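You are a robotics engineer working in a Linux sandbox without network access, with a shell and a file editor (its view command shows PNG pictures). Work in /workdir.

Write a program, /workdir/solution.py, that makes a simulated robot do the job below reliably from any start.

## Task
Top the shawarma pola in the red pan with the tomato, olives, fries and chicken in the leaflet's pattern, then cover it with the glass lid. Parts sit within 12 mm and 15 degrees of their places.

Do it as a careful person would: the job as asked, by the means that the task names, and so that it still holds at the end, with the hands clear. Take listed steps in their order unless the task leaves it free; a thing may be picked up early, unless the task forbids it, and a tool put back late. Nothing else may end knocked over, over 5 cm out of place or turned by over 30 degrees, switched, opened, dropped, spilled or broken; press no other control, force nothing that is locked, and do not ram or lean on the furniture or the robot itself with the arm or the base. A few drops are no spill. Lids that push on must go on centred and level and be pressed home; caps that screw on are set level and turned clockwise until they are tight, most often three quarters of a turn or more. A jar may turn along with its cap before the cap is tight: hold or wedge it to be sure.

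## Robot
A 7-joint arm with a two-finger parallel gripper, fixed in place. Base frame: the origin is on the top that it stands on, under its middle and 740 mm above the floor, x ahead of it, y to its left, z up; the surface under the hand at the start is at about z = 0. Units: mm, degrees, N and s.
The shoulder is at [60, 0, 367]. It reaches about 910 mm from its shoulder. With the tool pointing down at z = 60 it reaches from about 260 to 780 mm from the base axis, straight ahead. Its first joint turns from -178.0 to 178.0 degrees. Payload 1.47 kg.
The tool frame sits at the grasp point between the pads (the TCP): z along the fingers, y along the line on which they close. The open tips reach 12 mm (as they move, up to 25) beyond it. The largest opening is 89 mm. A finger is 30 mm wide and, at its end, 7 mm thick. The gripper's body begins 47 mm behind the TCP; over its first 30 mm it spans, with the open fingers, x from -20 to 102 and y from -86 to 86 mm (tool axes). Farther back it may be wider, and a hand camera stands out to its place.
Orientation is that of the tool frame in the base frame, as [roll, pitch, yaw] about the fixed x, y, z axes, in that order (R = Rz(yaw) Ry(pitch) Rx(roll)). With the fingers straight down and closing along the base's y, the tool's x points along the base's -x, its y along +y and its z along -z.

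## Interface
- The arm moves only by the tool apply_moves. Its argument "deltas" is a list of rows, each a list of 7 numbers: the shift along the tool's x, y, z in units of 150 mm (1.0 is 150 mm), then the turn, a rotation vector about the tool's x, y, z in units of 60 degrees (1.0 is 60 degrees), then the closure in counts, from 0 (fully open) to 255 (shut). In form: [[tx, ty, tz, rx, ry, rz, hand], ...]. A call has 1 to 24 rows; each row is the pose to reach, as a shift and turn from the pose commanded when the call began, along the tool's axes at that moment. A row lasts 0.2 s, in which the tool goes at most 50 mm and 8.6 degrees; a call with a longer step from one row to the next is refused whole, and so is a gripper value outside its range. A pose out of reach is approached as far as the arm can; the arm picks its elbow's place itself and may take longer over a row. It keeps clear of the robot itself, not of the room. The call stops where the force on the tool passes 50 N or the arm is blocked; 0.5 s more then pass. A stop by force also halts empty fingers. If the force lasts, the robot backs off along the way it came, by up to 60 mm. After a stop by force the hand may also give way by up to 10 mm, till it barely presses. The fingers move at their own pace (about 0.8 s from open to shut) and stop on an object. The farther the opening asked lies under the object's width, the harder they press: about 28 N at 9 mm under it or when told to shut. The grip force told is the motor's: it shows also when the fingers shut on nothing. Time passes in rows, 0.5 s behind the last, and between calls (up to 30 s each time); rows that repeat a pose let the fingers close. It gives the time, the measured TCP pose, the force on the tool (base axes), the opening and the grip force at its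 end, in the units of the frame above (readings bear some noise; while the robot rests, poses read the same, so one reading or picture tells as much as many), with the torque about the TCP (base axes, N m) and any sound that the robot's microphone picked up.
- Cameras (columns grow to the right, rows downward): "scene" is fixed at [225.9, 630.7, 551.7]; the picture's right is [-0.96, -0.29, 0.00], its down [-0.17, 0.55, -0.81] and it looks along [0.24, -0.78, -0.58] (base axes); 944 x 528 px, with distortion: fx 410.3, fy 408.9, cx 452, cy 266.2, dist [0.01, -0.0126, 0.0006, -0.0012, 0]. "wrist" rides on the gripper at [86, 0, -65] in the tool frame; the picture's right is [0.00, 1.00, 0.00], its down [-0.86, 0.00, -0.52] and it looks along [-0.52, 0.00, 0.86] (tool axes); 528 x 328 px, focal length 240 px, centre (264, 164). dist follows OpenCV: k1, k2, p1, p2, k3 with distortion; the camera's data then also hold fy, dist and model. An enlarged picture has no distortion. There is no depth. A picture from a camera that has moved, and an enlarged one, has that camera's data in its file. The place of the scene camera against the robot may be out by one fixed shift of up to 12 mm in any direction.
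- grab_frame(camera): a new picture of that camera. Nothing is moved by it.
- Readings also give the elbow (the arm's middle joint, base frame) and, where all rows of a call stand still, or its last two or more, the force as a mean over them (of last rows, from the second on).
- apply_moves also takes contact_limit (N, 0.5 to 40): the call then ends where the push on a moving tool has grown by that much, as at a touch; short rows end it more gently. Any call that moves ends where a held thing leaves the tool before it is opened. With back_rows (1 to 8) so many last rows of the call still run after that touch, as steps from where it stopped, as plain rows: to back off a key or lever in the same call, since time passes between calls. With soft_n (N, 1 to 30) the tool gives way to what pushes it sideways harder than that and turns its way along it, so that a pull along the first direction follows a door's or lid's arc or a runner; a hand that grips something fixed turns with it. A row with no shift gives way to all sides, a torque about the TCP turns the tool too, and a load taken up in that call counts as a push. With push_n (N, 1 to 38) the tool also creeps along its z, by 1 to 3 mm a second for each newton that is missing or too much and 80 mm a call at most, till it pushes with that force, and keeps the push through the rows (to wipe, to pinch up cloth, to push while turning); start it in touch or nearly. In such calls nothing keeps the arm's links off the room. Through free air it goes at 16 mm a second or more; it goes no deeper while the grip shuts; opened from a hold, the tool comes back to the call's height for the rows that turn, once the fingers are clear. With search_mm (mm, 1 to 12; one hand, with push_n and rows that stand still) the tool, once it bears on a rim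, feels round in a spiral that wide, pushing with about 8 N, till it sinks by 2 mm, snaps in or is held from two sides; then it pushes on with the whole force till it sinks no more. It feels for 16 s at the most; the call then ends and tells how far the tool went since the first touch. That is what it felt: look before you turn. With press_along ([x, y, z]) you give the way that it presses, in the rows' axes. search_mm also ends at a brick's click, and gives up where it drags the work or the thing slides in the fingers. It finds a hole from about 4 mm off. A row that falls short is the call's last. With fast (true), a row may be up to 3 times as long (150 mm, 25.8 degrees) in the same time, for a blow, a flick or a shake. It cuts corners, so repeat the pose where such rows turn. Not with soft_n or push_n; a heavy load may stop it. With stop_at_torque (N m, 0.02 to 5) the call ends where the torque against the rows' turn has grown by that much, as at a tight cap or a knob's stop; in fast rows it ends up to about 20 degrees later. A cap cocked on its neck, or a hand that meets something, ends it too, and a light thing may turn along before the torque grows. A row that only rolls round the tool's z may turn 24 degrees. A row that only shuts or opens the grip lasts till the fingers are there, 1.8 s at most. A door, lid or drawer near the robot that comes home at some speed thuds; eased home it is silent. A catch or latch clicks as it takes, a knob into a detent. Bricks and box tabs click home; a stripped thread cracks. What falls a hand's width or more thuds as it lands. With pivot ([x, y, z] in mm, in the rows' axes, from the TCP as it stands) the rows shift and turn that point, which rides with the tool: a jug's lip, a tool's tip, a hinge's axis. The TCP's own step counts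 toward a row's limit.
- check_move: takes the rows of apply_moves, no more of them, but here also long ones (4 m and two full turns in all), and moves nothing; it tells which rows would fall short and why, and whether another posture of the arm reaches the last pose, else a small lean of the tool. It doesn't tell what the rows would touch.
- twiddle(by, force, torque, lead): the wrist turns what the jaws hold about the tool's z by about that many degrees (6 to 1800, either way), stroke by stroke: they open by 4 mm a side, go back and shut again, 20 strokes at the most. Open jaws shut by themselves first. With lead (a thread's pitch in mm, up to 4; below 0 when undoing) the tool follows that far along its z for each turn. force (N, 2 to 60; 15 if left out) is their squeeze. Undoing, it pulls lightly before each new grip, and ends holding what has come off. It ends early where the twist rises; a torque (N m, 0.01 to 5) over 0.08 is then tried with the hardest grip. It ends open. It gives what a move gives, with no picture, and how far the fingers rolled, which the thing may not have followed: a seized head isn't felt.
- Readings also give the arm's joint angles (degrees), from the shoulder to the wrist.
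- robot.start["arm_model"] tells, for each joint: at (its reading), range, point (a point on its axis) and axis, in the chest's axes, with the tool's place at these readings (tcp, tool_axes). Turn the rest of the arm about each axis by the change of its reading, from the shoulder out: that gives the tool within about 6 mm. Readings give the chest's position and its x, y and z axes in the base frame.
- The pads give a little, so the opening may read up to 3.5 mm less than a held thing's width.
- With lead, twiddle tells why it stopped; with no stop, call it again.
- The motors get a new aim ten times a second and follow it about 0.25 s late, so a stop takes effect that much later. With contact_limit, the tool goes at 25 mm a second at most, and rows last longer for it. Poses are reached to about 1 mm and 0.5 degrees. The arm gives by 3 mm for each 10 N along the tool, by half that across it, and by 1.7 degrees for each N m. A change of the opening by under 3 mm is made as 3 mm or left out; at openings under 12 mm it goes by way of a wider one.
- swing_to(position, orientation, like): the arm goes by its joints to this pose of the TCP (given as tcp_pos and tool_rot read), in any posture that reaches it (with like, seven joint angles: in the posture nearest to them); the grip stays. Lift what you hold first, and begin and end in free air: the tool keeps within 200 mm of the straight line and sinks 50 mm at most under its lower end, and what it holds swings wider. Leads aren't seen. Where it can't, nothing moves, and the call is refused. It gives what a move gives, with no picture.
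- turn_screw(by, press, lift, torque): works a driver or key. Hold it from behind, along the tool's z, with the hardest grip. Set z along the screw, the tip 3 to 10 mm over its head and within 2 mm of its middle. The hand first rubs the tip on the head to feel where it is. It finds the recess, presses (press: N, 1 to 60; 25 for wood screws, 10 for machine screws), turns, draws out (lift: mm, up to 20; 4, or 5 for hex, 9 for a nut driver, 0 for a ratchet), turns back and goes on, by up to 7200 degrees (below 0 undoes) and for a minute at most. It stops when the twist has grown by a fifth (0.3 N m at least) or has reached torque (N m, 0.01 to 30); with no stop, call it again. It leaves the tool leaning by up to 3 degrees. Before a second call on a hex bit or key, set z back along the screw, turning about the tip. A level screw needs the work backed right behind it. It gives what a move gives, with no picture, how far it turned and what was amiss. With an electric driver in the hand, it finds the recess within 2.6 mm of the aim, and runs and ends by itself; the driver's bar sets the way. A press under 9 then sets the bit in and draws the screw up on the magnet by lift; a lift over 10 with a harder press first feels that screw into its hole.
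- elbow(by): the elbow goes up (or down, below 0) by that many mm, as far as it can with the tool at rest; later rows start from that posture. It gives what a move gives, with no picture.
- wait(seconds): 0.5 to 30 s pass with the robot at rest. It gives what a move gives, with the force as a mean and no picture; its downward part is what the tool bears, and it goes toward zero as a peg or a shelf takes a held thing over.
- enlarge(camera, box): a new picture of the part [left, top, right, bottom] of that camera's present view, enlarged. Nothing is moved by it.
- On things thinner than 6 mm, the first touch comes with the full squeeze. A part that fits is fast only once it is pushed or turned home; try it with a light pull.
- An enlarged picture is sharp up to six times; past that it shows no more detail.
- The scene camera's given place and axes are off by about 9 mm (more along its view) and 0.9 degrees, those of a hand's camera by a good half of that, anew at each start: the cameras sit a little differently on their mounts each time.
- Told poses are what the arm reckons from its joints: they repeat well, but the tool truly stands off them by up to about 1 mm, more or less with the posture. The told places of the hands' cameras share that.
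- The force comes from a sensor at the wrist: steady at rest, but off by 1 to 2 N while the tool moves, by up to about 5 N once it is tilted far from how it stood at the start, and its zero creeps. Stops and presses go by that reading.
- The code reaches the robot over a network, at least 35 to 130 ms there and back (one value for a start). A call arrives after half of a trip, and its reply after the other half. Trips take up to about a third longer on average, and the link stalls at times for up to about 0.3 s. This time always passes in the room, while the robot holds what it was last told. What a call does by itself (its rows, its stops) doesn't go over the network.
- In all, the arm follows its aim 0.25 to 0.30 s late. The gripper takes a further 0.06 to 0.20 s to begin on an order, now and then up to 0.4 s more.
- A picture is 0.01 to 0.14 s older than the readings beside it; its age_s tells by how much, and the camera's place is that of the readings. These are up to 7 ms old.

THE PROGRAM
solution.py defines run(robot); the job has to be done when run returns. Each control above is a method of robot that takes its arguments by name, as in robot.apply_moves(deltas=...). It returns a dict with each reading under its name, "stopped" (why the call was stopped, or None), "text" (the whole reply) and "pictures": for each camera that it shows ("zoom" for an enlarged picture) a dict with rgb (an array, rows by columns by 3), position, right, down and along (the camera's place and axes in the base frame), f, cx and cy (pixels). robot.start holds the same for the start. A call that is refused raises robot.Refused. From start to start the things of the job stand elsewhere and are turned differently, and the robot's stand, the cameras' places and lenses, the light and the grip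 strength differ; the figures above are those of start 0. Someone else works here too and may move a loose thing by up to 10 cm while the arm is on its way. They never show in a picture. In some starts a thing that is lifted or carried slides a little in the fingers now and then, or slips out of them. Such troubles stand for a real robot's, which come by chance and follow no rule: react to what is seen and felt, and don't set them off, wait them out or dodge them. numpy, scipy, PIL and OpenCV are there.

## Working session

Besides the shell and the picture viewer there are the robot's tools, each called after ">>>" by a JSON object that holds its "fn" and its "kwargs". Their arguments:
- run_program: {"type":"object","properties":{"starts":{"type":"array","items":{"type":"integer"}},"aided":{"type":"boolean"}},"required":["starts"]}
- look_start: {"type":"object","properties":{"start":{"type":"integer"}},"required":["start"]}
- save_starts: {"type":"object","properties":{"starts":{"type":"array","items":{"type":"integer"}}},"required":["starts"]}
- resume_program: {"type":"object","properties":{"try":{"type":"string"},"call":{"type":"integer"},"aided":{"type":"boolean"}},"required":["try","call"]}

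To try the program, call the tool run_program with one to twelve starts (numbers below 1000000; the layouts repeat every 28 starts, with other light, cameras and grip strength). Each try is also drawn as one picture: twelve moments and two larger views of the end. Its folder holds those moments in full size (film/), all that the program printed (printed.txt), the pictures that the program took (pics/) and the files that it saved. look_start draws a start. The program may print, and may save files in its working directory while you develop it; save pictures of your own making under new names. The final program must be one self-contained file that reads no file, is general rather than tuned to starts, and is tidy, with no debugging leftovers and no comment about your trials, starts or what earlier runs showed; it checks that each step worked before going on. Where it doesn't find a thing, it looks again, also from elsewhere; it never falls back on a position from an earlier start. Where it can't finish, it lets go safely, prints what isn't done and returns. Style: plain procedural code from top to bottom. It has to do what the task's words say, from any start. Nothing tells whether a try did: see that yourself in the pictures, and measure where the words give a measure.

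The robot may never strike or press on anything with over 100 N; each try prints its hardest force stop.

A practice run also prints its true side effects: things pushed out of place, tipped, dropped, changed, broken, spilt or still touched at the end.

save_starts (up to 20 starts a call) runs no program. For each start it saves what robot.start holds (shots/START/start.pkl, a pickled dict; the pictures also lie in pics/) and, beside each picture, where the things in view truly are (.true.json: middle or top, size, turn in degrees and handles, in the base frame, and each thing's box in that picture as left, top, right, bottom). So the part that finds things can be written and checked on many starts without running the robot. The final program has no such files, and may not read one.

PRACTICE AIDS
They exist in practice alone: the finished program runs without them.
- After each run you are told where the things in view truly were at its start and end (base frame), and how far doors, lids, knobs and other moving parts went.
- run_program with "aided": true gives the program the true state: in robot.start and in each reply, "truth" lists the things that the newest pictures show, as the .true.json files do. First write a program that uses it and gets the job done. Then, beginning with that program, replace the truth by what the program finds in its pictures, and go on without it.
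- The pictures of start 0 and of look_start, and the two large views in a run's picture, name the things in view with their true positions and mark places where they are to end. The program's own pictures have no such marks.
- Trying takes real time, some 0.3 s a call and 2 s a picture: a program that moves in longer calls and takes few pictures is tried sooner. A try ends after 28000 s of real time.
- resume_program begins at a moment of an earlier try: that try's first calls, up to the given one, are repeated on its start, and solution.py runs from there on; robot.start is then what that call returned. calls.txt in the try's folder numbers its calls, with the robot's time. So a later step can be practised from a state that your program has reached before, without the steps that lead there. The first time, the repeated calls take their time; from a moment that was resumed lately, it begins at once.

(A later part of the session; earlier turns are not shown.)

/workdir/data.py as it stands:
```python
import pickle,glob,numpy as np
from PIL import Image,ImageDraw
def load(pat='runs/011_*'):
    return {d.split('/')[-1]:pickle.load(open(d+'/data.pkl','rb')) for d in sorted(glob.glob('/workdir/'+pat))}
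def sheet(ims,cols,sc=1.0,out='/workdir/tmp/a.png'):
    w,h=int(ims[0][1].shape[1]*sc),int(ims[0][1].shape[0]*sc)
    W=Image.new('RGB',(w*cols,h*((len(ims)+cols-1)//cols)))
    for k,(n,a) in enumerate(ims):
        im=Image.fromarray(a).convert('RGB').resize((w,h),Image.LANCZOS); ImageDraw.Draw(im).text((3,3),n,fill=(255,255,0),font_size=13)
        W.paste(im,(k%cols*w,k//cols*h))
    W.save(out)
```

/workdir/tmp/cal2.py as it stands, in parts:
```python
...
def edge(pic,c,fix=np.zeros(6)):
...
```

View /workdir/tmp/a.png

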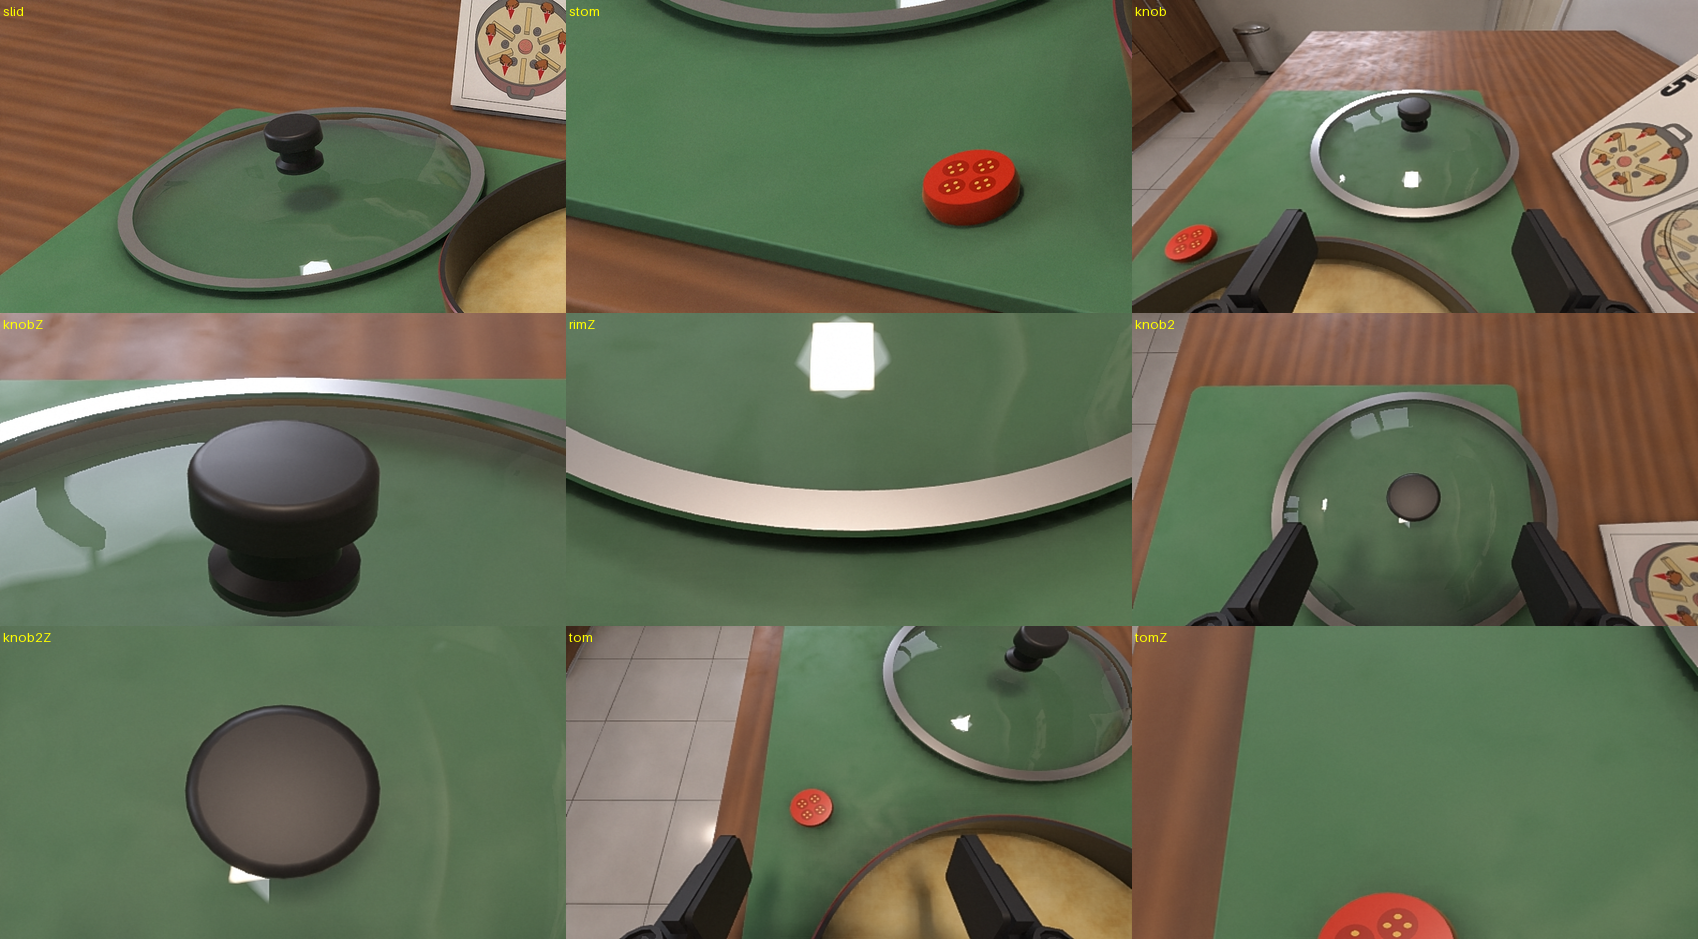

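```bash
mkdir -p /workdir/src && cd /workdir
cat > src/a_const.py <<'EOF'
"""Top the pola with tomato, olives, fries and chicken as the leaflet shows, then put the lid on.

Units are mm and degrees in the base frame. A pose is [x, y, z, yaw, lean_x, lean_y]: at yaw 0 the
hand camera is on the side away from the robot, and the lean tips the fingers that way from plumb.
"""
import cv2
import numpy as np
from scipy import ndimage
from scipy.optimize import least_squares
from scipy.spatial.transform import Rotation

# Heights above the table, and sizes of the kitchenware.
MAT_Z, POLA_Z, RIM_Z = 10, 30, 65
POLA_RADIUS, PAN_RADIUS = 120.6, 124.5
HANDLE_REACH, HANDLE_WIDTH, HANDLE_Z = 158, 78, 55
LID_HEIGHT, KNOB_WIDTH, KNOB_HEIGHT = 60, 38, 13
LEAFLET_HEIGHT = 270

# Length, width and height of each topping, in the leaflet's order.
SIZES = {'tomato': (38, 38, 12), 'olive': (19, 19, 10), 'fry': (64, 12, 12), 'chicken': (34, 23, 16)}
# The leaflet's pattern: count, radius, first bearing from the handles' axis, turn from the radius.
PATTERN = {'tomato': (1, 0, 0, 0), 'olive': (6, 50, 30, 0), 'fry': (6, 68, 0, 0), 'chicken': (6, 88, 30, 90)}

PLAN_Z = 20       # the level onto which pictures are flattened
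CARRY_Z = 108     # at this height the fingers and what they hold pass over the pan

arm = {}
world = {}


class Unfinished(Exception):
    """A step that the rest depends on could not be done."""


# ---------------------------------------------------------------- geometry

def unit(angle):
    return np.stack([np.cos(np.radians(angle)), np.sin(np.radians(angle))], -1)


def bearing(vector):
    return np.degrees(np.arctan2(vector[..., 1], vector[..., 0]))


def wrap(angle, period=360):
    return (angle + period / 2) % period - period / 2


def length(vector):
    return np.linalg.norm(vector, axis=-1)


def rotation(order, *angles):
    """Rotation matrices for every combination of these angles about the named fixed axes."""
    combinations = np.stack(np.meshgrid(*angles, indexing='ij'), -1).reshape(-1, len(order))
    return Rotation.from_euler(order, combinations, degrees=True).as_matrix()


def pose(position, yaw=0.0, lean=(0.0, 0.0)):
    return np.array([*position, yaw, *lean], float)


def tool_axes(poses):
    none = np.zeros_like(poses[..., 0])
    lean = Rotation.from_rotvec(np.stack([poses[..., 5], -poses[..., 4], none], -1), degrees=True)
    yaw = Rotation.from_rotvec(np.stack([none, none, poses[..., 3]], -1), degrees=True)
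    return (lean * yaw).as_matrix() * [1, -1, -1]


def circle(radius, z, centre=(0, 0)):
    return np.column_stack([centre + radius * unit(np.arange(0, 360, 10)), np.full(36, z)])


def lattice(*ranges, spacing):
    """Points that fill a box."""
    ticks = [np.linspace(low, high, int(np.ceil(abs(high - low) / spacing)) + 1) for low, high in ranges]
    return np.stack(np.meshgrid(*ticks), -1).reshape(-1, len(ranges))


def shape(kind):
    """Points on the outside of a topping, about its middle."""
    half = np.array(SIZES[kind]) / 2
    if kind == 'fry':
        return lattice((-1, 1), (-1, 1), (-1, 1), spacing=2) * half
    if kind == 'chicken':
        return np.vstack([circle(np.sqrt(1 - z * z), z) for z in (-0.97, -0.75, -0.4, 0, 0.4, 0.75, 0.97)]) * half
    return np.vstack([circle(1, -1), circle(1, 1)]) * half


def tip_length(opening):
    """How far the fingertips reach beyond the TCP."""
    return np.sqrt(55 ** 2 - (opening / 2 - 9) ** 2) - 30


def finger_boxes(opening):
    """One finger with its linkage, as x, y and z ranges in the tool frame."""
    tip, inner = tip_length(opening), opening / 2
    return [((-15.5, 15.5), (inner, inner + 7), (tip - 14, tip)),
            ((-16, 16), (inner, inner + 14), (tip - 50, tip - 14)),
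            ((-20, 20), (inner, inner + 30), (tip - 62, tip - 50)),
            ((-20, 20), (0, min(inner + 52, 88)), (tip - 85, tip - 62))]


def block(middle, yaw, half, top, rounding=0):
    """An upright box with rounded corners that stands on the table."""
    return {'middle': np.array(middle[:2], float), 'yaw': yaw, 'half': np.array(half), 'top': top,
            'rounding': rounding}


def outside(box, points):
    """The level distance of points from a block, negative within it."""
    local = (points[..., :2] - box['middle']) @ unit(box['yaw'] + np.array([0, 90])).T
    beyond = np.abs(local) - box['half'] + box['rounding']
    return length(np.maximum(beyond, 0)) + np.minimum(beyond.max(-1), 0) - box['rounding']


def in_pan(points):
    return length(points[..., :2] - world['pan']) < PAN_RADIUS


def ground(points, margin=0):
    """The height of what lies under these points: pola, mat or table."""
    return np.where(in_pan(points), POLA_Z, np.where(outside(world['mat'], points) < margin, MAT_Z, 0))


EOF
cat > src/c_pics.py <<'EOF'
# ---------------------------------------------------------------- pictures

def mounted(picture, error):
    """The picture's camera, corrected by a shift and a turn of its mount."""
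    axes = np.column_stack([picture['right'], picture['down'], picture['along']])
    return {'origin': picture['position'] + axes @ error[:3],
            'axes': axes @ Rotation.from_rotvec(error[3:], degrees=True).as_matrix(),
            'f': picture['f'], 'centre': np.array([picture['cx'], picture['cy']])}


def project(view, points):
    seen = (points - view['origin']) @ view['axes']
    return seen[..., :2] / np.maximum(seen[..., 2:], 1) * view['f'] + view['centre']


def at_height(view, points, z):
    """Where the lines of sight through these points meet the level z."""
    rays = points - view['origin']
    return view['origin'] + rays * (z - view['origin'][2]) / rays[..., 2:]


def sight(view, pixels, z):
    """Where the lines of sight through these pixels meet the level z."""
    rays = np.column_stack([(pixels - view['centre']) / view['f'], np.ones(len(pixels))])
    return at_height(view, view['origin'] + rays @ view['axes'].T, z)


def fill(size, corners):
    """A mask of the convex hull of these pixels."""
    hull = cv2.convexHull(np.round(np.clip(corners, -3e4, 3e4) * 16).astype(np.int32))
    return cv2.fillConvexPoly(np.zeros(size, np.uint8), hull, 1, shift=4) > 0


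def covered(view, points):
    return fill(view['rgb'].shape[:2], project(view, points))


def sample(view, image, points):
    """The values of an image of this view at points in space, zero beyond its edge."""
    pixels = project(view, points).astype(np.float32)
    return cv2.remap(image.astype(np.float32), pixels, None, cv2.INTER_LINEAR)


def as_view(picture, hand):
    """A picture with its corrected camera and a mask of what the fingers leave open."""
    view = mounted(picture, world['camera error'])
    view.update(picture=picture, hand=hand, rgb=cv2.GaussianBlur(picture['rgb'].astype(np.float32), (0, 0), 0.7))
    view['open'] = np.ones(view['rgb'].shape[:2], bool)
    where, opening = hand
    for ranges in finger_boxes(opening):
        corners = lattice(*(np.array(ranges) + [-4, 4]), spacing=200)
        for side in (1, -1):
            view['open'] &= ~covered(view, where[:3] + corners * [1, side, 1] @ tool_axes(where).T)
    return view


def flatten(view, middle, reach, step, mask=None, z=PLAN_Z):
    """The view as a plan of the square about a place, with the hue and saturation of each cell."""
    ticks = np.arange(-reach, reach + step / 2, step)
    x, y = np.meshgrid(middle[0] + ticks, middle[1] + ticks)
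    points = np.stack([x, y, np.full_like(x, z)], -1)
    rgb = sample(view, view['rgb'], points)
    logs = np.log(rgb + 4) - world['white']
    red, yellow = logs[..., 0] - logs[..., 1], logs[..., 1] - logs[..., 2]
    seen = sample(view, view['open'] if mask is None else view['open'] & mask, points) > 0.99
    return {'view': view, 'points': points, 'step': step, 'rgb': rgb, 'seen': seen,
            'hue': np.degrees(np.arctan2(yellow, red)), 'saturation': np.hypot(red, yellow)}


def balance_white(picture):
    """Take the camera's colour cast from the green of the mat."""
    rgb = picture['rgb'].astype(np.float32)
    green = (rgb[..., 1] > 1.12 * rgb[..., 0]) & (rgb[..., 1] > 1.12 * rgb[..., 2])
    if green.mean() > 0.02:
        world['white'] = (np.median(np.log(rgb[green] + 4), 0) - [-0.38, 0, -0.32]).astype(np.float32)


def disc(diameter, step):
    cells = int(diameter / step / 2) * 2 + 1
    return cv2.getStructuringElement(cv2.MORPH_ELLIPSE, (cells, cells))


def backdrop(plan, values, span):
    """The values with every bright patch levelled that holds no straight line of this span."""
    half = int(span / plan['step'] / 2)
    values = np.where(plan['seen'], values, 1e3).astype(np.float32)
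    levelled = []
    for angle in range(0, 180, 15):
        line = fill((2 * half + 1,) * 2, half + half * unit(np.array([angle, angle + 180])))
        levelled.append(cv2.morphologyEx(values, cv2.MORPH_OPEN, line.astype(np.uint8)))
    return np.max(levelled, 0)


def coloured(plan, kind):
    """The cells of a plan that have the colour of this kind of thing."""
    hue, saturation, rgb = plan['hue'], plan['saturation'], plan['rgb']
    grey = (saturation < 0.2) | ((hue < 15) & (hue > -120) & (saturation < 0.45))
    if kind == 'mat':
        mask = (hue > 108) & (saturation > 0.25)
    elif kind == 'pola':
        mask = (hue > 55) & (hue < 108) & (saturation > 0.15)
    elif kind == 'paper':
        mask = grey & (rgb.max(-1) > 80)
    elif kind == 'fry':
        yellow = np.where((hue > 58) & (hue < 108), saturation, 0)
        mask = (yellow > 0.45) & (yellow > backdrop(plan, yellow, 90) + 0.12)
    elif kind == 'chicken':
        glow = np.where((hue > 28) & (hue < 61) & (saturation > 0.25), rgb[..., 0] - rgb[..., 2], 0)
        mask = glow > 1.2 * backdrop(plan, glow, 55) + 5
    else:
        mask = (hue > -15) & (hue < 33) & (saturation > 0.6) if kind == 'tomato' else grey & (rgb.max(-1) < 170)
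    mask &= plan['seen']
    if kind in ('tomato', 'olive'):
        mask = ndimage.binary_fill_holes(mask)
    return mask


def votes(plan, mask):
    """1 where a plan shows the thing, -1 where it shows something else, 0 where it shows nothing."""
    cells = np.where(plan['seen'], 2.0 * mask - 1, 0).astype(np.float32)
    return cv2.GaussianBlur(cells, (0, 0), 1)


def match(plan, evidence, body, near):
    """Slide the outline that a body would show near a place over the evidence.

    Returns the votes that it gathers (mm2), their share of its area, and its best place in the plan.
    """
    view, step, z = plan['view'], plan['step'], plan['points'][0, 0, 2]
    outline = (at_height(view, near + body, z) - at_height(view, near, z))[:, :2] / step
    half = int(np.abs(outline).max() + 3 / step) + 1
    inside = fill((2 * half + 1,) * 2, outline + half).astype(np.float32)
    fringe = cv2.dilate(inside, disc(5, step)) - inside
    scores = cv2.filter2D(evidence, -1, inside - 0.3 * fringe, borderType=cv2.BORDER_CONSTANT)
    best = np.unravel_index(scores.argmax(), scores.shape)
    return scores[best] * step ** 2, scores[best] / (inside.sum() + 0.3 * fringe.sum()), plan['points'][best]


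EOF
cat > tmp/t1.py <<'EOF'
import sys; sys.path.insert(0,'/workdir')
from data import *
import pickle,glob,time
exec(''.join(open(f).read() for f in sorted(glob.glob('/workdir/src/[ac]_*.py'))))
FIX=pickle.load(open('/workdir/tmp/fix.pkl','rb'))
def hand(r):
    R=Rotation.from_euler('xyz',r['tool_rot'],degrees=True).as_matrix(); z=R[:,2]; s=np.hypot(z[0],z[1])
    lean=z[:2]/max(s,1e-9)*np.degrees(np.arctan2(s,-z[2]))
    x=Rotation.from_rotvec([-lean[1],lean[0],0],degrees=True).apply(R[:,0])
    return pose(r['tcp_pos'],bearing(x),lean),r['grip_width']
COL=dict(mat=(0,120,0),pola=(0,200,255),paper=(200,200,200),fry=(255,255,0),chicken=(255,120,0),olive=(80,80,255),tomato=(255,0,0))
def paint(plan):
    a=(plan['rgb']*.35).astype(np.uint8); a[~plan['seen']]=0
    for k,c in COL.items(): a[coloured(plan,k)]=c
    return a
if __name__=='__main__':
    X=load('runs/01[01]_*'); ims=[]
    for n in ('011_start0','011_start4','011_start21','011_start23','010_start20','011_start2'):
        x=X[n]; world['camera error']=FIX[n]; balance_white(x['D'][0]['pic'])
        d=x['D'][0]; v=as_view(d['pic'],hand(d['read'])); t=time.time(); p=flatten(v,(400,-130),320,1.25)
        ims+=[(n,(p['rgb']*(.5+.5*p['seen'][...,None])).astype(np.uint8)[::-1]),(n,paint(p)[::-1])]; print(time.time()-t)
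    sheet(ims,4,.85)
EOF
python3 tmp/t1.py
```

```text
0.17816901206970215
0.13120079040527344
0.12081670761108398
0.1174309253692627
0.12083244323730469
0.12299156188964844
```

View /workdir/tmp/a.png

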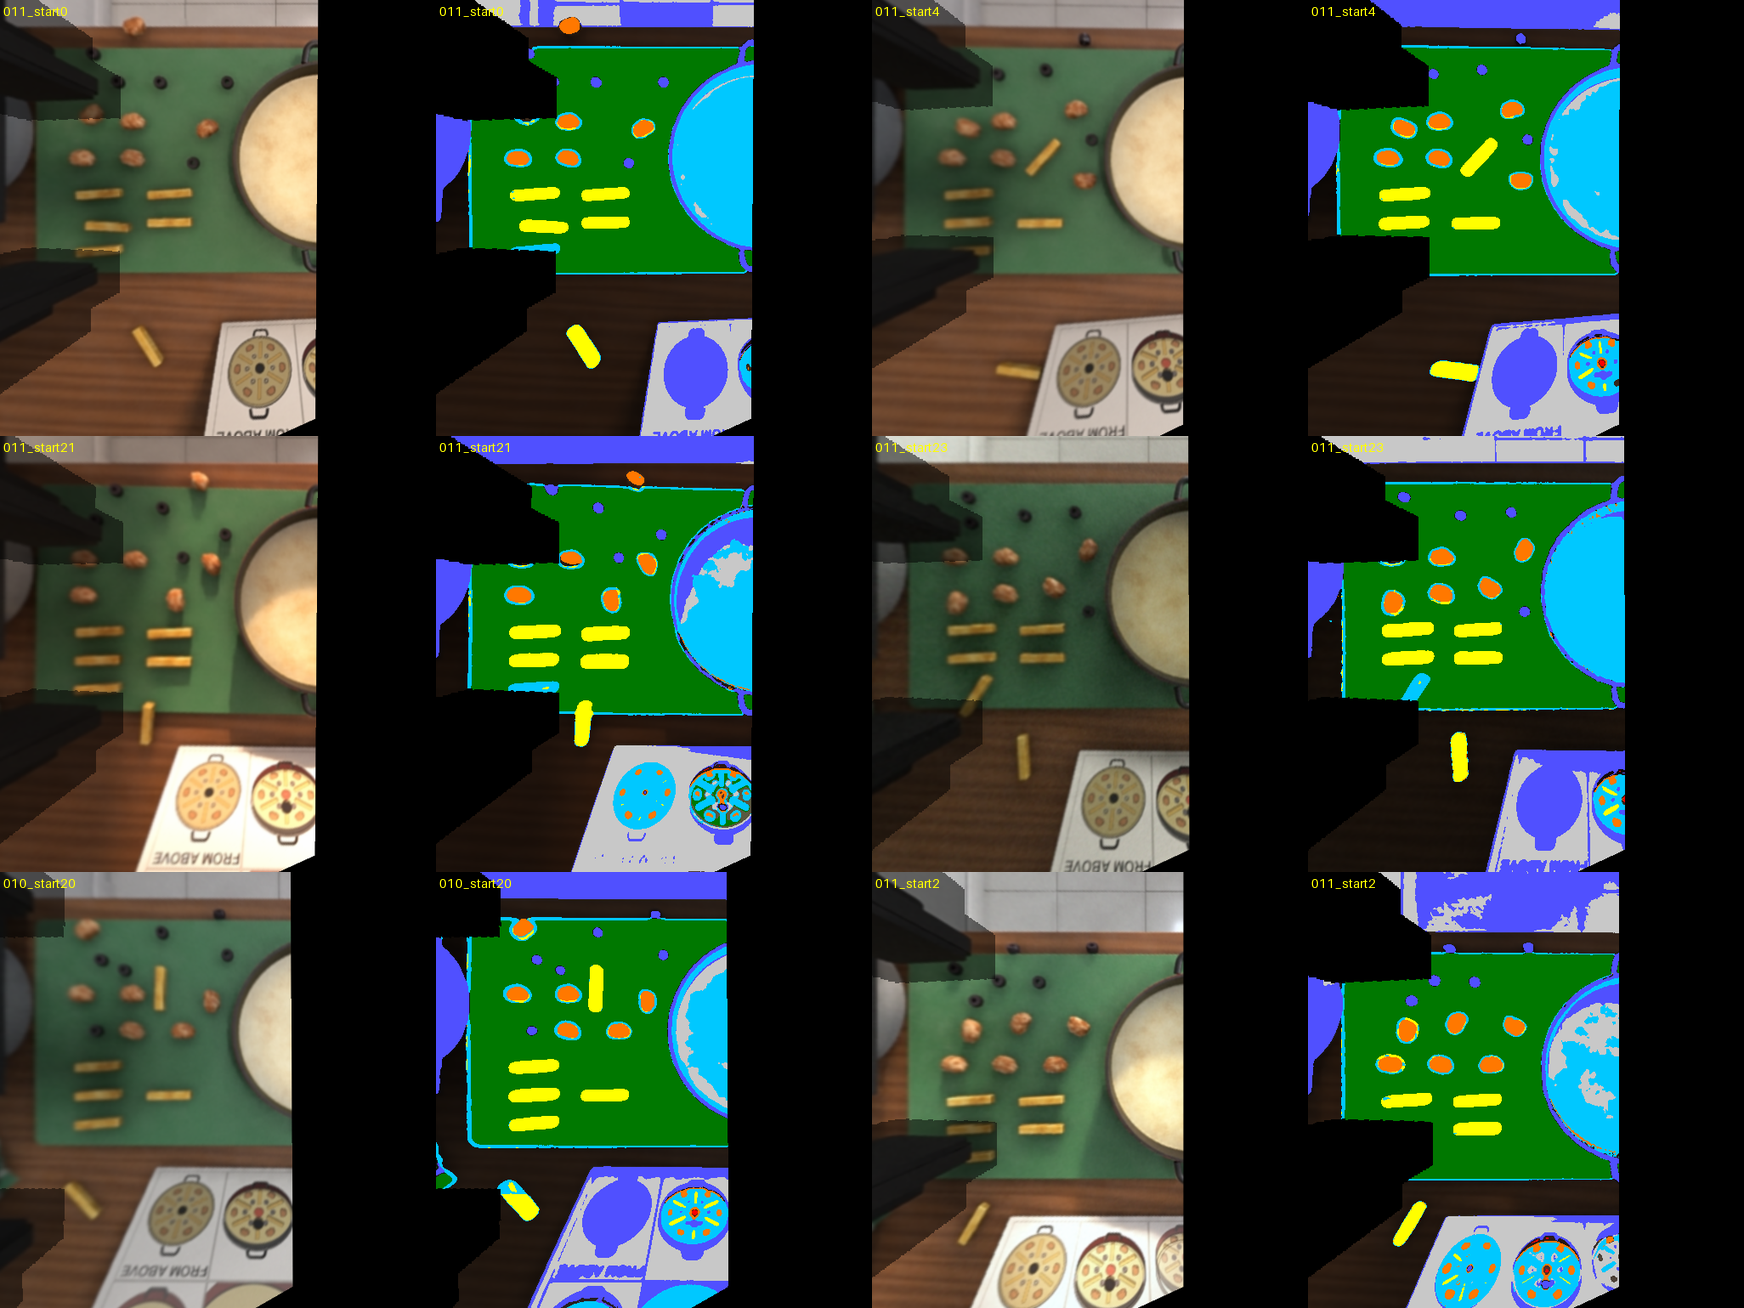

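```bash
cd /workdir && cat > tmp/t2.py <<'EOF'
from t1 import *
X=load('runs/01[01]_*'); ims=[]
for n in ('011_start0','011_start2','011_start9','011_start27'):
    x=X[n]; world['camera error']=FIX[n]; balance_white(x['D'][0]['pic'])
    for d in x['D']:
        if d['tag'] not in('S1','S2','S3'): continue
        v=as_view(d['pic'],hand(d['read'])); p=flatten(v,(560,-250),500,2,z=0)
        a=np.ascontiguousarray((p['rgb']*(.5+.5*p['seen'][...,None])).astype(np.uint8)[::-1][20:420])
        for t in range(100,1060,100): cv2.line(a,((t-60)//2,0),((t-60)//2,400),(255,255,255),1); cv2.putText(a,str(t),((t-60)//2,395),0,.35,(0,255,255))
        for t in range(-500,200,100): cv2.line(a,(0,(250-t)//2-20),(500,(250-t)//2-20),(255,255,255),1); cv2.putText(a,str(t),(0,(250-t)//2-22),0,.35,(0,255,255))
        ims.append((n+str(v['origin'].round()),a))
sheet(ims,3,1.1)
EOF
cd tmp && python3 t2.py
```

```text
(no output)
```

View /workdir/tmp/a.png

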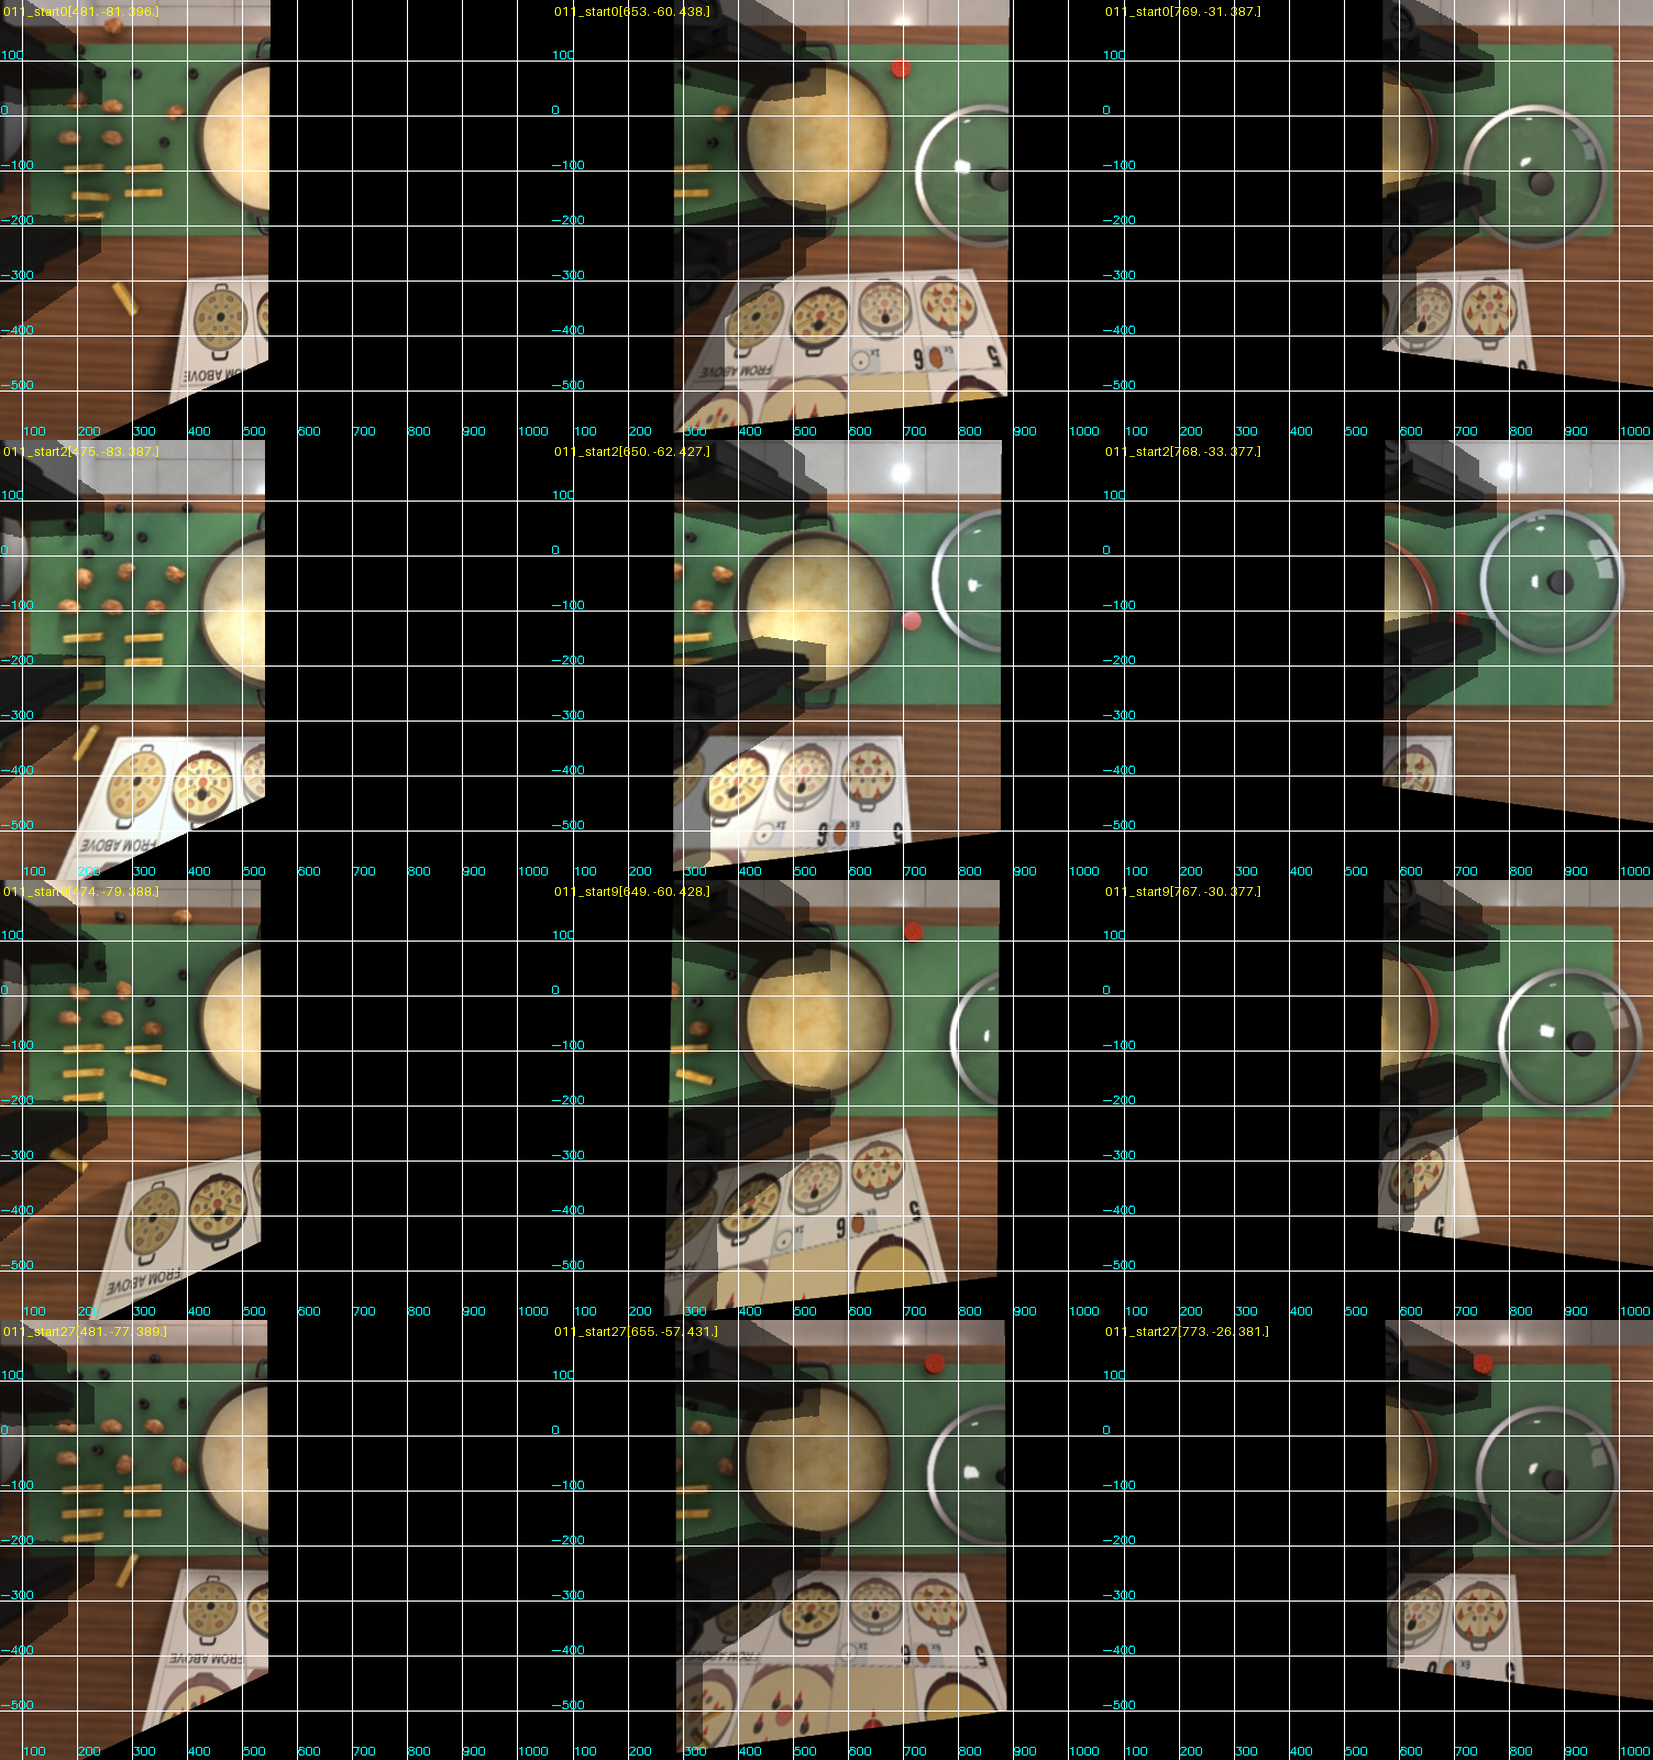

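```bash
cd /workdir && python3 - <<'EOF'
s=open('src/c_pics.py').read()
s=s.replace("""        mask = (hue > 55) & (hue < 108) & (saturation > 0.15)
""","""        mask = (hue > 40) & (hue < 108) & (saturation > 0.1) & (rgb[..., 1] > 0.7 * rgb[..., 0])
""")
s=s.replace("""        mask = (yellow > 0.45) & (yellow > backdrop(plan, yellow, 90) + 0.12)
""","""        mask = (yellow > 0.45) & (yellow > backdrop(plan, yellow, [disc(30, plan['step'])]) + 0.12)
""")
s=s.replace("""        mask = glow > 1.2 * backdrop(plan, glow, 55) + 5
""","""        mask = glow > 1.2 * backdrop(plan, glow, strokes(55, plan['step'])) + 5
""")
a=s.index("def backdrop"); b=s.index("def coloured")
s=s[:a]+'''def strokes(span, step):
    half = int(span / step / 2)
    return [fill((2 * half + 1,) * 2, half + half * unit(np.array([angle, angle + 180]))).astype(np.uint8)
            for angle in range(0, 180, 15)]


def backdrop(plan, values, stencils):
    """The values with every peak levelled into which none of the stencils fits."""
    values = np.where(plan['seen'], values, 1e3).astype(np.float32)
    return np.max([cv2.morphologyEx(values, cv2.MORPH_OPEN, stencil) for stencil in stencils], 0)


'''+s[b:]
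open('src/c_pics.py','w').write(s)
s=open('src/a_const.py').read()
s=s.replace("LEAFLET_HEIGHT = 270\n","LEAFLET_HEIGHT, LEAFLET_DEPTH = 265, 160\n")
open('src/a_const.py','w').write(s)
EOF
cat > src/d_scene.py <<'EOF'
# ---------------------------------------------------------------- finding the kitchenware

def table_cells(views, kind, z):
    """The places at a level that lie in big patches of this colour in any of the views."""
    plans = [flatten(view, (560, -100), 560, 2.5, z=z) for view in views]
    mask = ndimage.binary_opening(np.any([coloured(plan, kind) for plan in plans], 0), disc(8, 2.5))
    labels = ndimage.label(mask)[0]
    return plans[0]['points'][mask & (np.bincount(labels.ravel())[labels] > 1200)][:, :2]


def find_mat(views):
    cells = table_cells(views, 'mat', MAT_Z)
    if not len(cells):
        return None
    middle, size, yaw = cv2.minAreaRect(cells.astype(np.float32))
    return block(middle, yaw, np.array(size) / 2, MAT_Z)


def find_leaflet(views):
    """The two ends of the leaflet's lower edge, which faces the mat from its right."""
    cells = table_cells(views, 'paper', 0)
    cells = cells[(outside(world['mat'], cells) > 5) & (cells[:, 1] < world['mat']['middle'][1]) & (cells[:, 0] > 150)]
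    if len(cells) < 1200:
        return None
    normals = unit(np.arange(50, 130, 0.5))
    fronts = [cells[cells @ normal > (cells @ normal).max() - 8] for normal in normals]
    best = np.argmax([len(front) for front in fronts])
    normal, along = normals[best], normals[best][::-1] * [1, -1]
    ends = fronts[best] @ along
    return np.outer([ends.min() - 3, ends.max() + 3], along) + normal * ((cells @ normal).max() + 3)


def spot_pan(view, near, reach):
    """The rough middle of the pola and how much of it shows."""
    plan = flatten(view, near, reach + POLA_RADIUS, 3, z=POLA_Z)
    mask = coloured(plan, 'pola') & (outside(world['mat'], plan['points']) < 40)
    _, share, middle = match(plan, votes(plan, mask), circle(POLA_RADIUS, 0), np.append(near, POLA_Z))
    return share, middle[:2]


def pola_edge(view, middle):
    """The pixels at which the pale pola meets the pan's dark wall."""
    rays, radii = unit(np.arange(0, 360, 3)), np.arange(106, 135, 0.5)
    points = np.dstack([middle + rays[:, None] * radii[:, None], np.full((len(rays), len(radii)), POLA_Z)])
    drop = -ndimage.gaussian_filter1d(sample(view, view['rgb'][..., 0], points), 2, axis=1, order=1)
    steepest = drop.max(1, keepdims=True)
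    weights = np.maximum(drop - steepest / 2, 0) * (np.abs(radii - radii[drop.argmax(1), None]) < 4) + 1e-9
    edge = np.column_stack([middle + rays * np.average(0 * drop + radii, 1, weights)[:, None], points[:, 0, 2]])
    in_sight = (sample(view, view['open'], points).min(1) > 0.99) & (rays @ (view['origin'][:2] - middle) < 105)
    return project(view, edge[in_sight & (steepest[:, 0] > 2)])


def off_circle(view, pixels, middle):
    return length(sight(view, pixels, POLA_Z)[:, :2] - middle) - POLA_RADIUS


def find_pan(view, near):
    """The middle of the pan, or None unless the view shows enough of the pola's edge."""
    share, middle = spot_pan(view, near, 120)
    pixels = pola_edge(view, middle)
    if share < 0.3 or len(pixels) < 35:
        return None
    fit = least_squares(lambda guess: off_circle(view, pixels, guess), middle, loss='soft_l1', f_scale=0.3)
    return fit.x if np.median(np.abs(fit.fun)) < 1.5 else None


def fit_camera(views, near):
    """The error of the camera's mount and the pan's middle that make the pola the same circle in all views."""
    edges = [pola_edge(view, spot_pan(view, near, 40)[1]) for view in views]
    if min(map(len, edges)) < 35:
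        return None

    def misfit(guess):
        rings = [off_circle(mounted(view['picture'], guess[:6]), pixels, guess[6:])
                 for view, pixels in zip(views, edges)]
        return np.concatenate(rings + [guess[:3] / 5, guess[3:6] / 0.5])

    fit = least_squares(misfit, np.r_[np.zeros(6), near], loss='soft_l1', f_scale=0.3)
    return fit.x if np.percentile(np.abs(fit.fun), 80) < 1.5 else None


def find_handles(views):
    """The bearing of the axis through the pan's handles."""
    angles = np.arange(0, 180, 0.5)
    bar = lattice((HANDLE_REACH - 8, HANDLE_REACH - 4), (-24, 24), spacing=3)
    legs = lattice((135, 147), (31, 35), spacing=3)
    loop = np.vstack([bar, legs, legs * [1, -1]])
    loops = np.column_stack([np.vstack([loop, -loop]), np.full(2 * len(loop), HANDLE_Z)])
    points = np.append(world['pan'], 0) + loops @ rotation('z', angles).transpose(0, 2, 1)
    darkness = 0
    for view in views:
        shade = np.log(view['rgb'].max(-1) + 10)
        dark = np.minimum(cv2.morphologyEx(shade, cv2.MORPH_BLACKHAT, disc(25, 1)), 0.6) * view['open']
        darkness = darkness + sample(view, dark, points).mean(1)
    darkness = ndimage.gaussian_filter1d(darkness, 2, mode='wrap')
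    return angles[darkness.argmax()] if darkness.max() > 1.5 * np.median(darkness) + 0.1 else None


def find_lid(view, near, reach, step):
    """How well a knob shows near a place at the lid's foot, and the middle of that foot."""
    top = near + [0, 0, LID_HEIGHT]
    plan = flatten(view, top, reach + KNOB_WIDTH, step, z=top[2])
    knob = np.vstack([circle(KNOB_WIDTH / 2 - 2, 0), circle(KNOB_WIDTH / 2, -2), circle(KNOB_WIDTH / 2, -KNOB_HEIGHT),
                      circle(16, -28)])
    evidence = votes(plan, coloured(plan, 'knob'))
    for _ in range(2):
        _, share, top = match(plan, evidence, knob, top)
    return share, top - [0, 0, LID_HEIGHT]


def handle_blocks():
    return [block(world['pan'] + unit(angle) * (HANDLE_REACH - 18), angle, (18, HANDLE_WIDTH / 2), RIM_Z, 10)
            for angle in (world['handles'], world['handles'] + 180)]


def leaflet_frame():
    """The middle of the leaflet's lower edge, half that edge, and the way to the top of its back."""
    first, last = world['leaflet']
    half = (last - first) / 2
    return first + half, half, unit(bearing(half) - 90) * LEAFLET_DEPTH


def bare(view):
    """The pixels that show pola, mat or table, and not the pan's wall, the lid or the leaflet."""
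    pan = world['pan']
    solids = [np.vstack([circle(PAN_RADIUS + 2, z, pan) for z in (MAT_Z + 6, RIM_Z + 2)])]
    for angle in (world['handles'], world['handles'] + 180):
        corners = lattice((120, HANDLE_REACH + 2), (-41, 41), (HANDLE_Z - 8, HANDLE_Z + 8), spacing=100)
        solids.append(np.append(pan, 0) + corners @ rotation('z', angle)[0].T)
    if world['lid'] is not None:
        lid = world['lid']
        solids.append(np.vstack([circle(PAN_RADIUS + 4, lid[2] + z, lid[:2]) for z in (0, 12)]))
    if world['leaflet'] is not None:
        middle, half, back = leaflet_frame()
        rise = min(1, (view['origin'][2] - 40) / LEAFLET_HEIGHT)
        solids.append(np.array([[*(middle + side * half + up * back), up * LEAFLET_HEIGHT]
                                for side in (-1, 1) for up in (0, rise)]))
    hidden = np.any([shadow(view, points) for points in solids], 0)
    pola = shadow(view, circle(POLA_RADIUS - 2, POLA_Z, pan)) & shadow(view, circle(POLA_RADIUS - 1, RIM_Z, pan))
    return pola | ~hidden


EOF
sed -i 's/shadow(view/covered(view/g' src/d_scene.py
python3 - <<'EOF'
s=open('/workdir/src/c_pics.py').read()
s=s.replace("""    elif kind == 'fry':
        yellow""","""    elif kind == 'knob':
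        mask = (grey | ((hue < 55) & (saturation < 0.35))) & (rgb.max(-1) < 215)
    elif kind == 'fry':
        yellow""")
s=s.replace("if kind in ('tomato', 'olive'):","if kind in ('tomato', 'olive', 'knob'):")
open('/workdir/src/c_pics.py','w').write(s)
EOF
sed -i 's/\[ac\]_/[acde]_/' tmp/t1.py
cat > tmp/t3.py <<'EOF'
from t1 import *
np.set_printoptions(precision=1,suppress=True,linewidth=200)
def setup(x,verbose=True):
    world.clear(); world.update({'camera error':np.zeros(6),'white':np.zeros(3,'f4'),'lid':None,'leaflet':None,'pieces':[]}); balance_white(x['D'][0]['pic'])
    V=lambda tags:[as_view(d['pic'],hand(d['read'])) for d in x['D'] if d['tag'] in tags]
    t=time.time()
    S=V(('S1','S2','S3')); world['mat']=find_mat(S)
    sp=[spot_pan(v,world['mat']['middle'],350) for v in S]; near=max(sp,key=lambda a:a[0])[1]
    f=fit_camera(V(('S2','C')),near); world['camera error']=f[:6]; world['pan']=f[6:]
    S=V(('S1','S2','S3')); C=V(('C',)); world['mat']=find_mat(S+C); world['handles']=find_handles(C+S[1:2]); world['leaflet']=find_leaflet(S)
    L=[find_lid(v,np.array([800,-50,10.]),250,2) for v in S]; world['lid']=max(L,key=lambda a:a[0])[1]
    T=x['start']
    if verbose:
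        print(np.array([s[0] for s in sp])*10,near-T[0]['centre'][:2],f[6:]-T[0]['centre'][:2],'hand',wrap(world['handles']-90-T[0]['yaw'],180),'lid',np.array([l[0] for l in L])*10,world['lid'][:2]-T[1]['centre'][:2],'mat',world['mat']['middle'],np.sort(world['mat']['half']),round(wrap(world['mat']['yaw'],90),1),'leaf',world['leaflet'].round().ravel(),round(length(np.diff(world['leaflet'],axis=0))[0]),round(time.time()-t,1))
        print('      ',[None if (p:=find_pan(v,world['pan']+[40,-50])) is None else (p-world['pan']) for v in S+C])
    return S,C
if __name__=='__main__':
    for n,x in load('runs/01[01]_*').items(): print(n,end=' '); setup(x)
EOF
cd tmp && python3 t3.py
```

```text
010_start2 [ 2.9 10.   0.5] [-9.  6.] [ 0.2 -1.3] hand -1.0 lid [0.  9.2 9.2] [200. 265.] mat [553.8 -93.8] [171.2 431.2] 0.0 leaf [ 266. -329.  999.  -84.] 773 1.0
       [None, array([0.1, 0.1]), None, None, array([-0.2,  0.2]), array([-0.1,  0.1])]
010_start20 [ 3.  10.   0.8] [-4.9 -4.1] [-1.2  0.3] hand 1.5 lid [0.  9.1 9.2] [163. 251.] mat [551.2 -43.8] [171.2 431.2] 0.0 leaf [ 287. -253. 1045.  -36.] 789 0.7
       [array([ 0.9, -0.8]), array([ 0.1, -0. ]), None, array([-0.1, -0.9]), array([ 0.4, -0.6]), array([-0.1,  0.1])]
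010_start24 [ 2.9 10.   1.1] [-8.   3.1] [-0.6 -1. ] hand 0.5 lid [0.  9.1 9.2] [166. 218.] mat [557.5 -45.6] [170.3 430. ] 0.4 leaf [ 369. -287. 1033.  -39.] 709 0.7
       [None, array([0.1, 0. ]), None, array([-0.1, -1.1]), array([1. , 0.2]), array([-0.1,  0.1])]
010_start6 [ 2.6 10.   0.6] [ 1.7 -0.9] [-0.6 -0.8] hand 2.0 lid [0.  9.1 9.2] [186. 262.] mat [551.2 -45. ] [170.  431.2] 0.0 leaf [ 306. -281. 1026.  -40.] 759 0.7
       [None, array([-0.1,  0. ]), None, array([-0.1, -0.4]), array([ 0.4, -0.3]), array([-0.1,  0.1])]
011_start0 [4.8 8.9 2.3] [-2.1 -0.9] [-0.7  1.2] hand 1.0 lid [7.5 9.1 9.1] [-313.  328.] mat [551.2 -43.8] [171.2 431.2] 0.0 leaf [ 777. -220.  918. -220.] 141 0.8
       [array([1.3, 0.4]), array([0.1, 0.1]), None, array([-0.3, -0.2]), array([ 0.5, -0.1]), array([-0.2,  0.2])]
011_start13 [4.4 9.  2.6] [ 3.8 -1.2] [ 0.2 -0.1] hand 0.5 lid [6.6 9.1 9.1] [-346.  225.] mat [558.6 -41.9] [170.6 431.4] -0.3 leaf [ 316. -319. 1009.  -32.] 750 0.7
       [array([ 2., -0.]), array([ 0.1, -0.1]), None, array([-0.1, -0.1]), array([-0.2, -1.1]), array([-0., -0.])]
011_start18 [4.7 8.8 2.4] [1.6 1.6] [ 0.4 -0. ] hand 1.0 lid [6.6 9.2 9.2] [-184.  217.] mat [552.5 -45. ] [170. 430.] 0.0 leaf [ 397. -252. 1000.  -39.] 640 0.7
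       [array([ 1.2, -0.8]), array([-0. ,  0.1]), None, array([-0.1, -0.2]), array([ 0.3, -0. ]), array([-0.1,  0. ])]
011_start19 [4.9 8.9 2.2] [-5.1 -0.9] [-0.5  0.1] hand 1.5 lid [7.7 9.2 9.1] [-367. -292.] mat [550.  -43.8] [171.2 432.5] 0.0 leaf [ 409. -252. 1035.  -37.] 662 0.9
       [array([1.2, 0.8]), array([0.1, 0.1]), None, array([-0.1, -0.1]), array([ 0.4, -1.1]), array([-0. ,  0.1])]
011_start2 [4.5 8.7 1.5] [-2.9  8.7] [-0.  -0.3] hand 1.0 lid [5.  9.2 9.1] [-342.  265.] mat [552.5 -93.8] [171.2 430. ] 0.0 leaf [ 264. -328. 1001.  -88.] 774 0.9
       [array([ 0.9, -0.2]), array([0., 0.]), None, array([-0.5, -1. ]), array([-0.3, -1.4]), array([-0.1, -0. ])]
011_start21 [4.4 8.9 2.3] [-0.7 -4.1] [-0.4 -0.1] hand 0.5 lid [7.5 9.2 9.2] [119. 237.] mat [552.  -54.3] [170.8 432.8] -1.3 leaf [ 326. -275. 1039.  -44.] 750 0.7
       [array([ 0.6, -0.5]), array([ 0.3, -0. ]), None, array([-0.3, -0.1]), array([0.1, 0.4]), array([-0.2,  0.5])]
011_start23 [5.  8.9 2.1] [-1.6 -4.4] [0.1 0.9] hand 1.5 lid [7.  9.1 9.1] [-161. -257.] mat [552.5 -43.8] [171.2 430. ] 0.0 leaf [ 374. -279.  808. -280.] 434 1.1
       [array([0.9, 0.6]), array([0.1, 0.1]), None, array([ 0., -0.]), array([-0.4,  0.1]), array([ 0., -0.])]
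011_start27 [4.9 8.8 2.1] [-6.6 -5.6] [-2.2  0.6] hand 1.5 lid [6.6 9.2 9.1] [-336.  295.] mat [548.8 -43.8] [171.2 431.2] 0.0 leaf [ 379. -243.  997.  -36.] 652 0.6
       [array([1.4, 0.5]), array([0.1, 0.1]), None, array([ 0.1, -0.4]), array([0.5, 0.2]), array([-0.1,  0.3])]
011_start4 [4.4 9.  2.6] [6.7 2.4] [-0.7 -0.1] hand 1.0 lid [5.6 9.1 9.1] [-368.  305.] mat [548.8 -45. ] [170.  431.2] 0.0 leaf [ 985.  -44. 1036.  -45.] 51 0.8
       [array([ 0.6, -0.1]), array([0.3, 0.2]), None, array([-0.7, -0. ]), array([ 1.3, -0.5]), array([-0.3,  0.6])]
011_start9 [4.1 9.  2.4] [ 6.2 -3.6] [-1.2 -0.1] hand 0.5 lid [3.5 9.1 9.1] [-374. -243.] mat [550. -45.] [170.  432.5] 0.0 leaf [ 283. -339. 1031.  -37.] 807 1.0
       [array([1.8, 0.6]), array([ 0.1, -0.1]), None, array([-0.6, -0.5]), array([-1. , -1.9]), array([-0. ,  0.6])]
```

```bash
cd /workdir/tmp && cat > t4.py <<'EOF'
from t3 import *
X=load('runs/01[01]_*'); ims=[]
for n in ('011_start0','011_start23','010_start6'):
    x=X[n]; S,C=setup(x,False)
    for v in C+S[1:2]:
        for s in (1,-1):
            p=flatten(v,world['pan']+[0,s*140],50,.5,z=55); a=np.ascontiguousarray(p['rgb'].astype(np.uint8)[::-1]); 
            cv2.line(a,(100,0),(100,200),(255,255,255)); 
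            for t in (-33,33): cv2.line(a,(100+2*t,0),(100+2*t,200),(255,0,0))
            cv2.line(a,(0,100-s*24),(200,100-s*24),(255,0,0))
            ims.append((str(v['origin'].round()),a))
sheet(ims,8,1)
EOF
python3 t4.py
```

```text
(no output)
```

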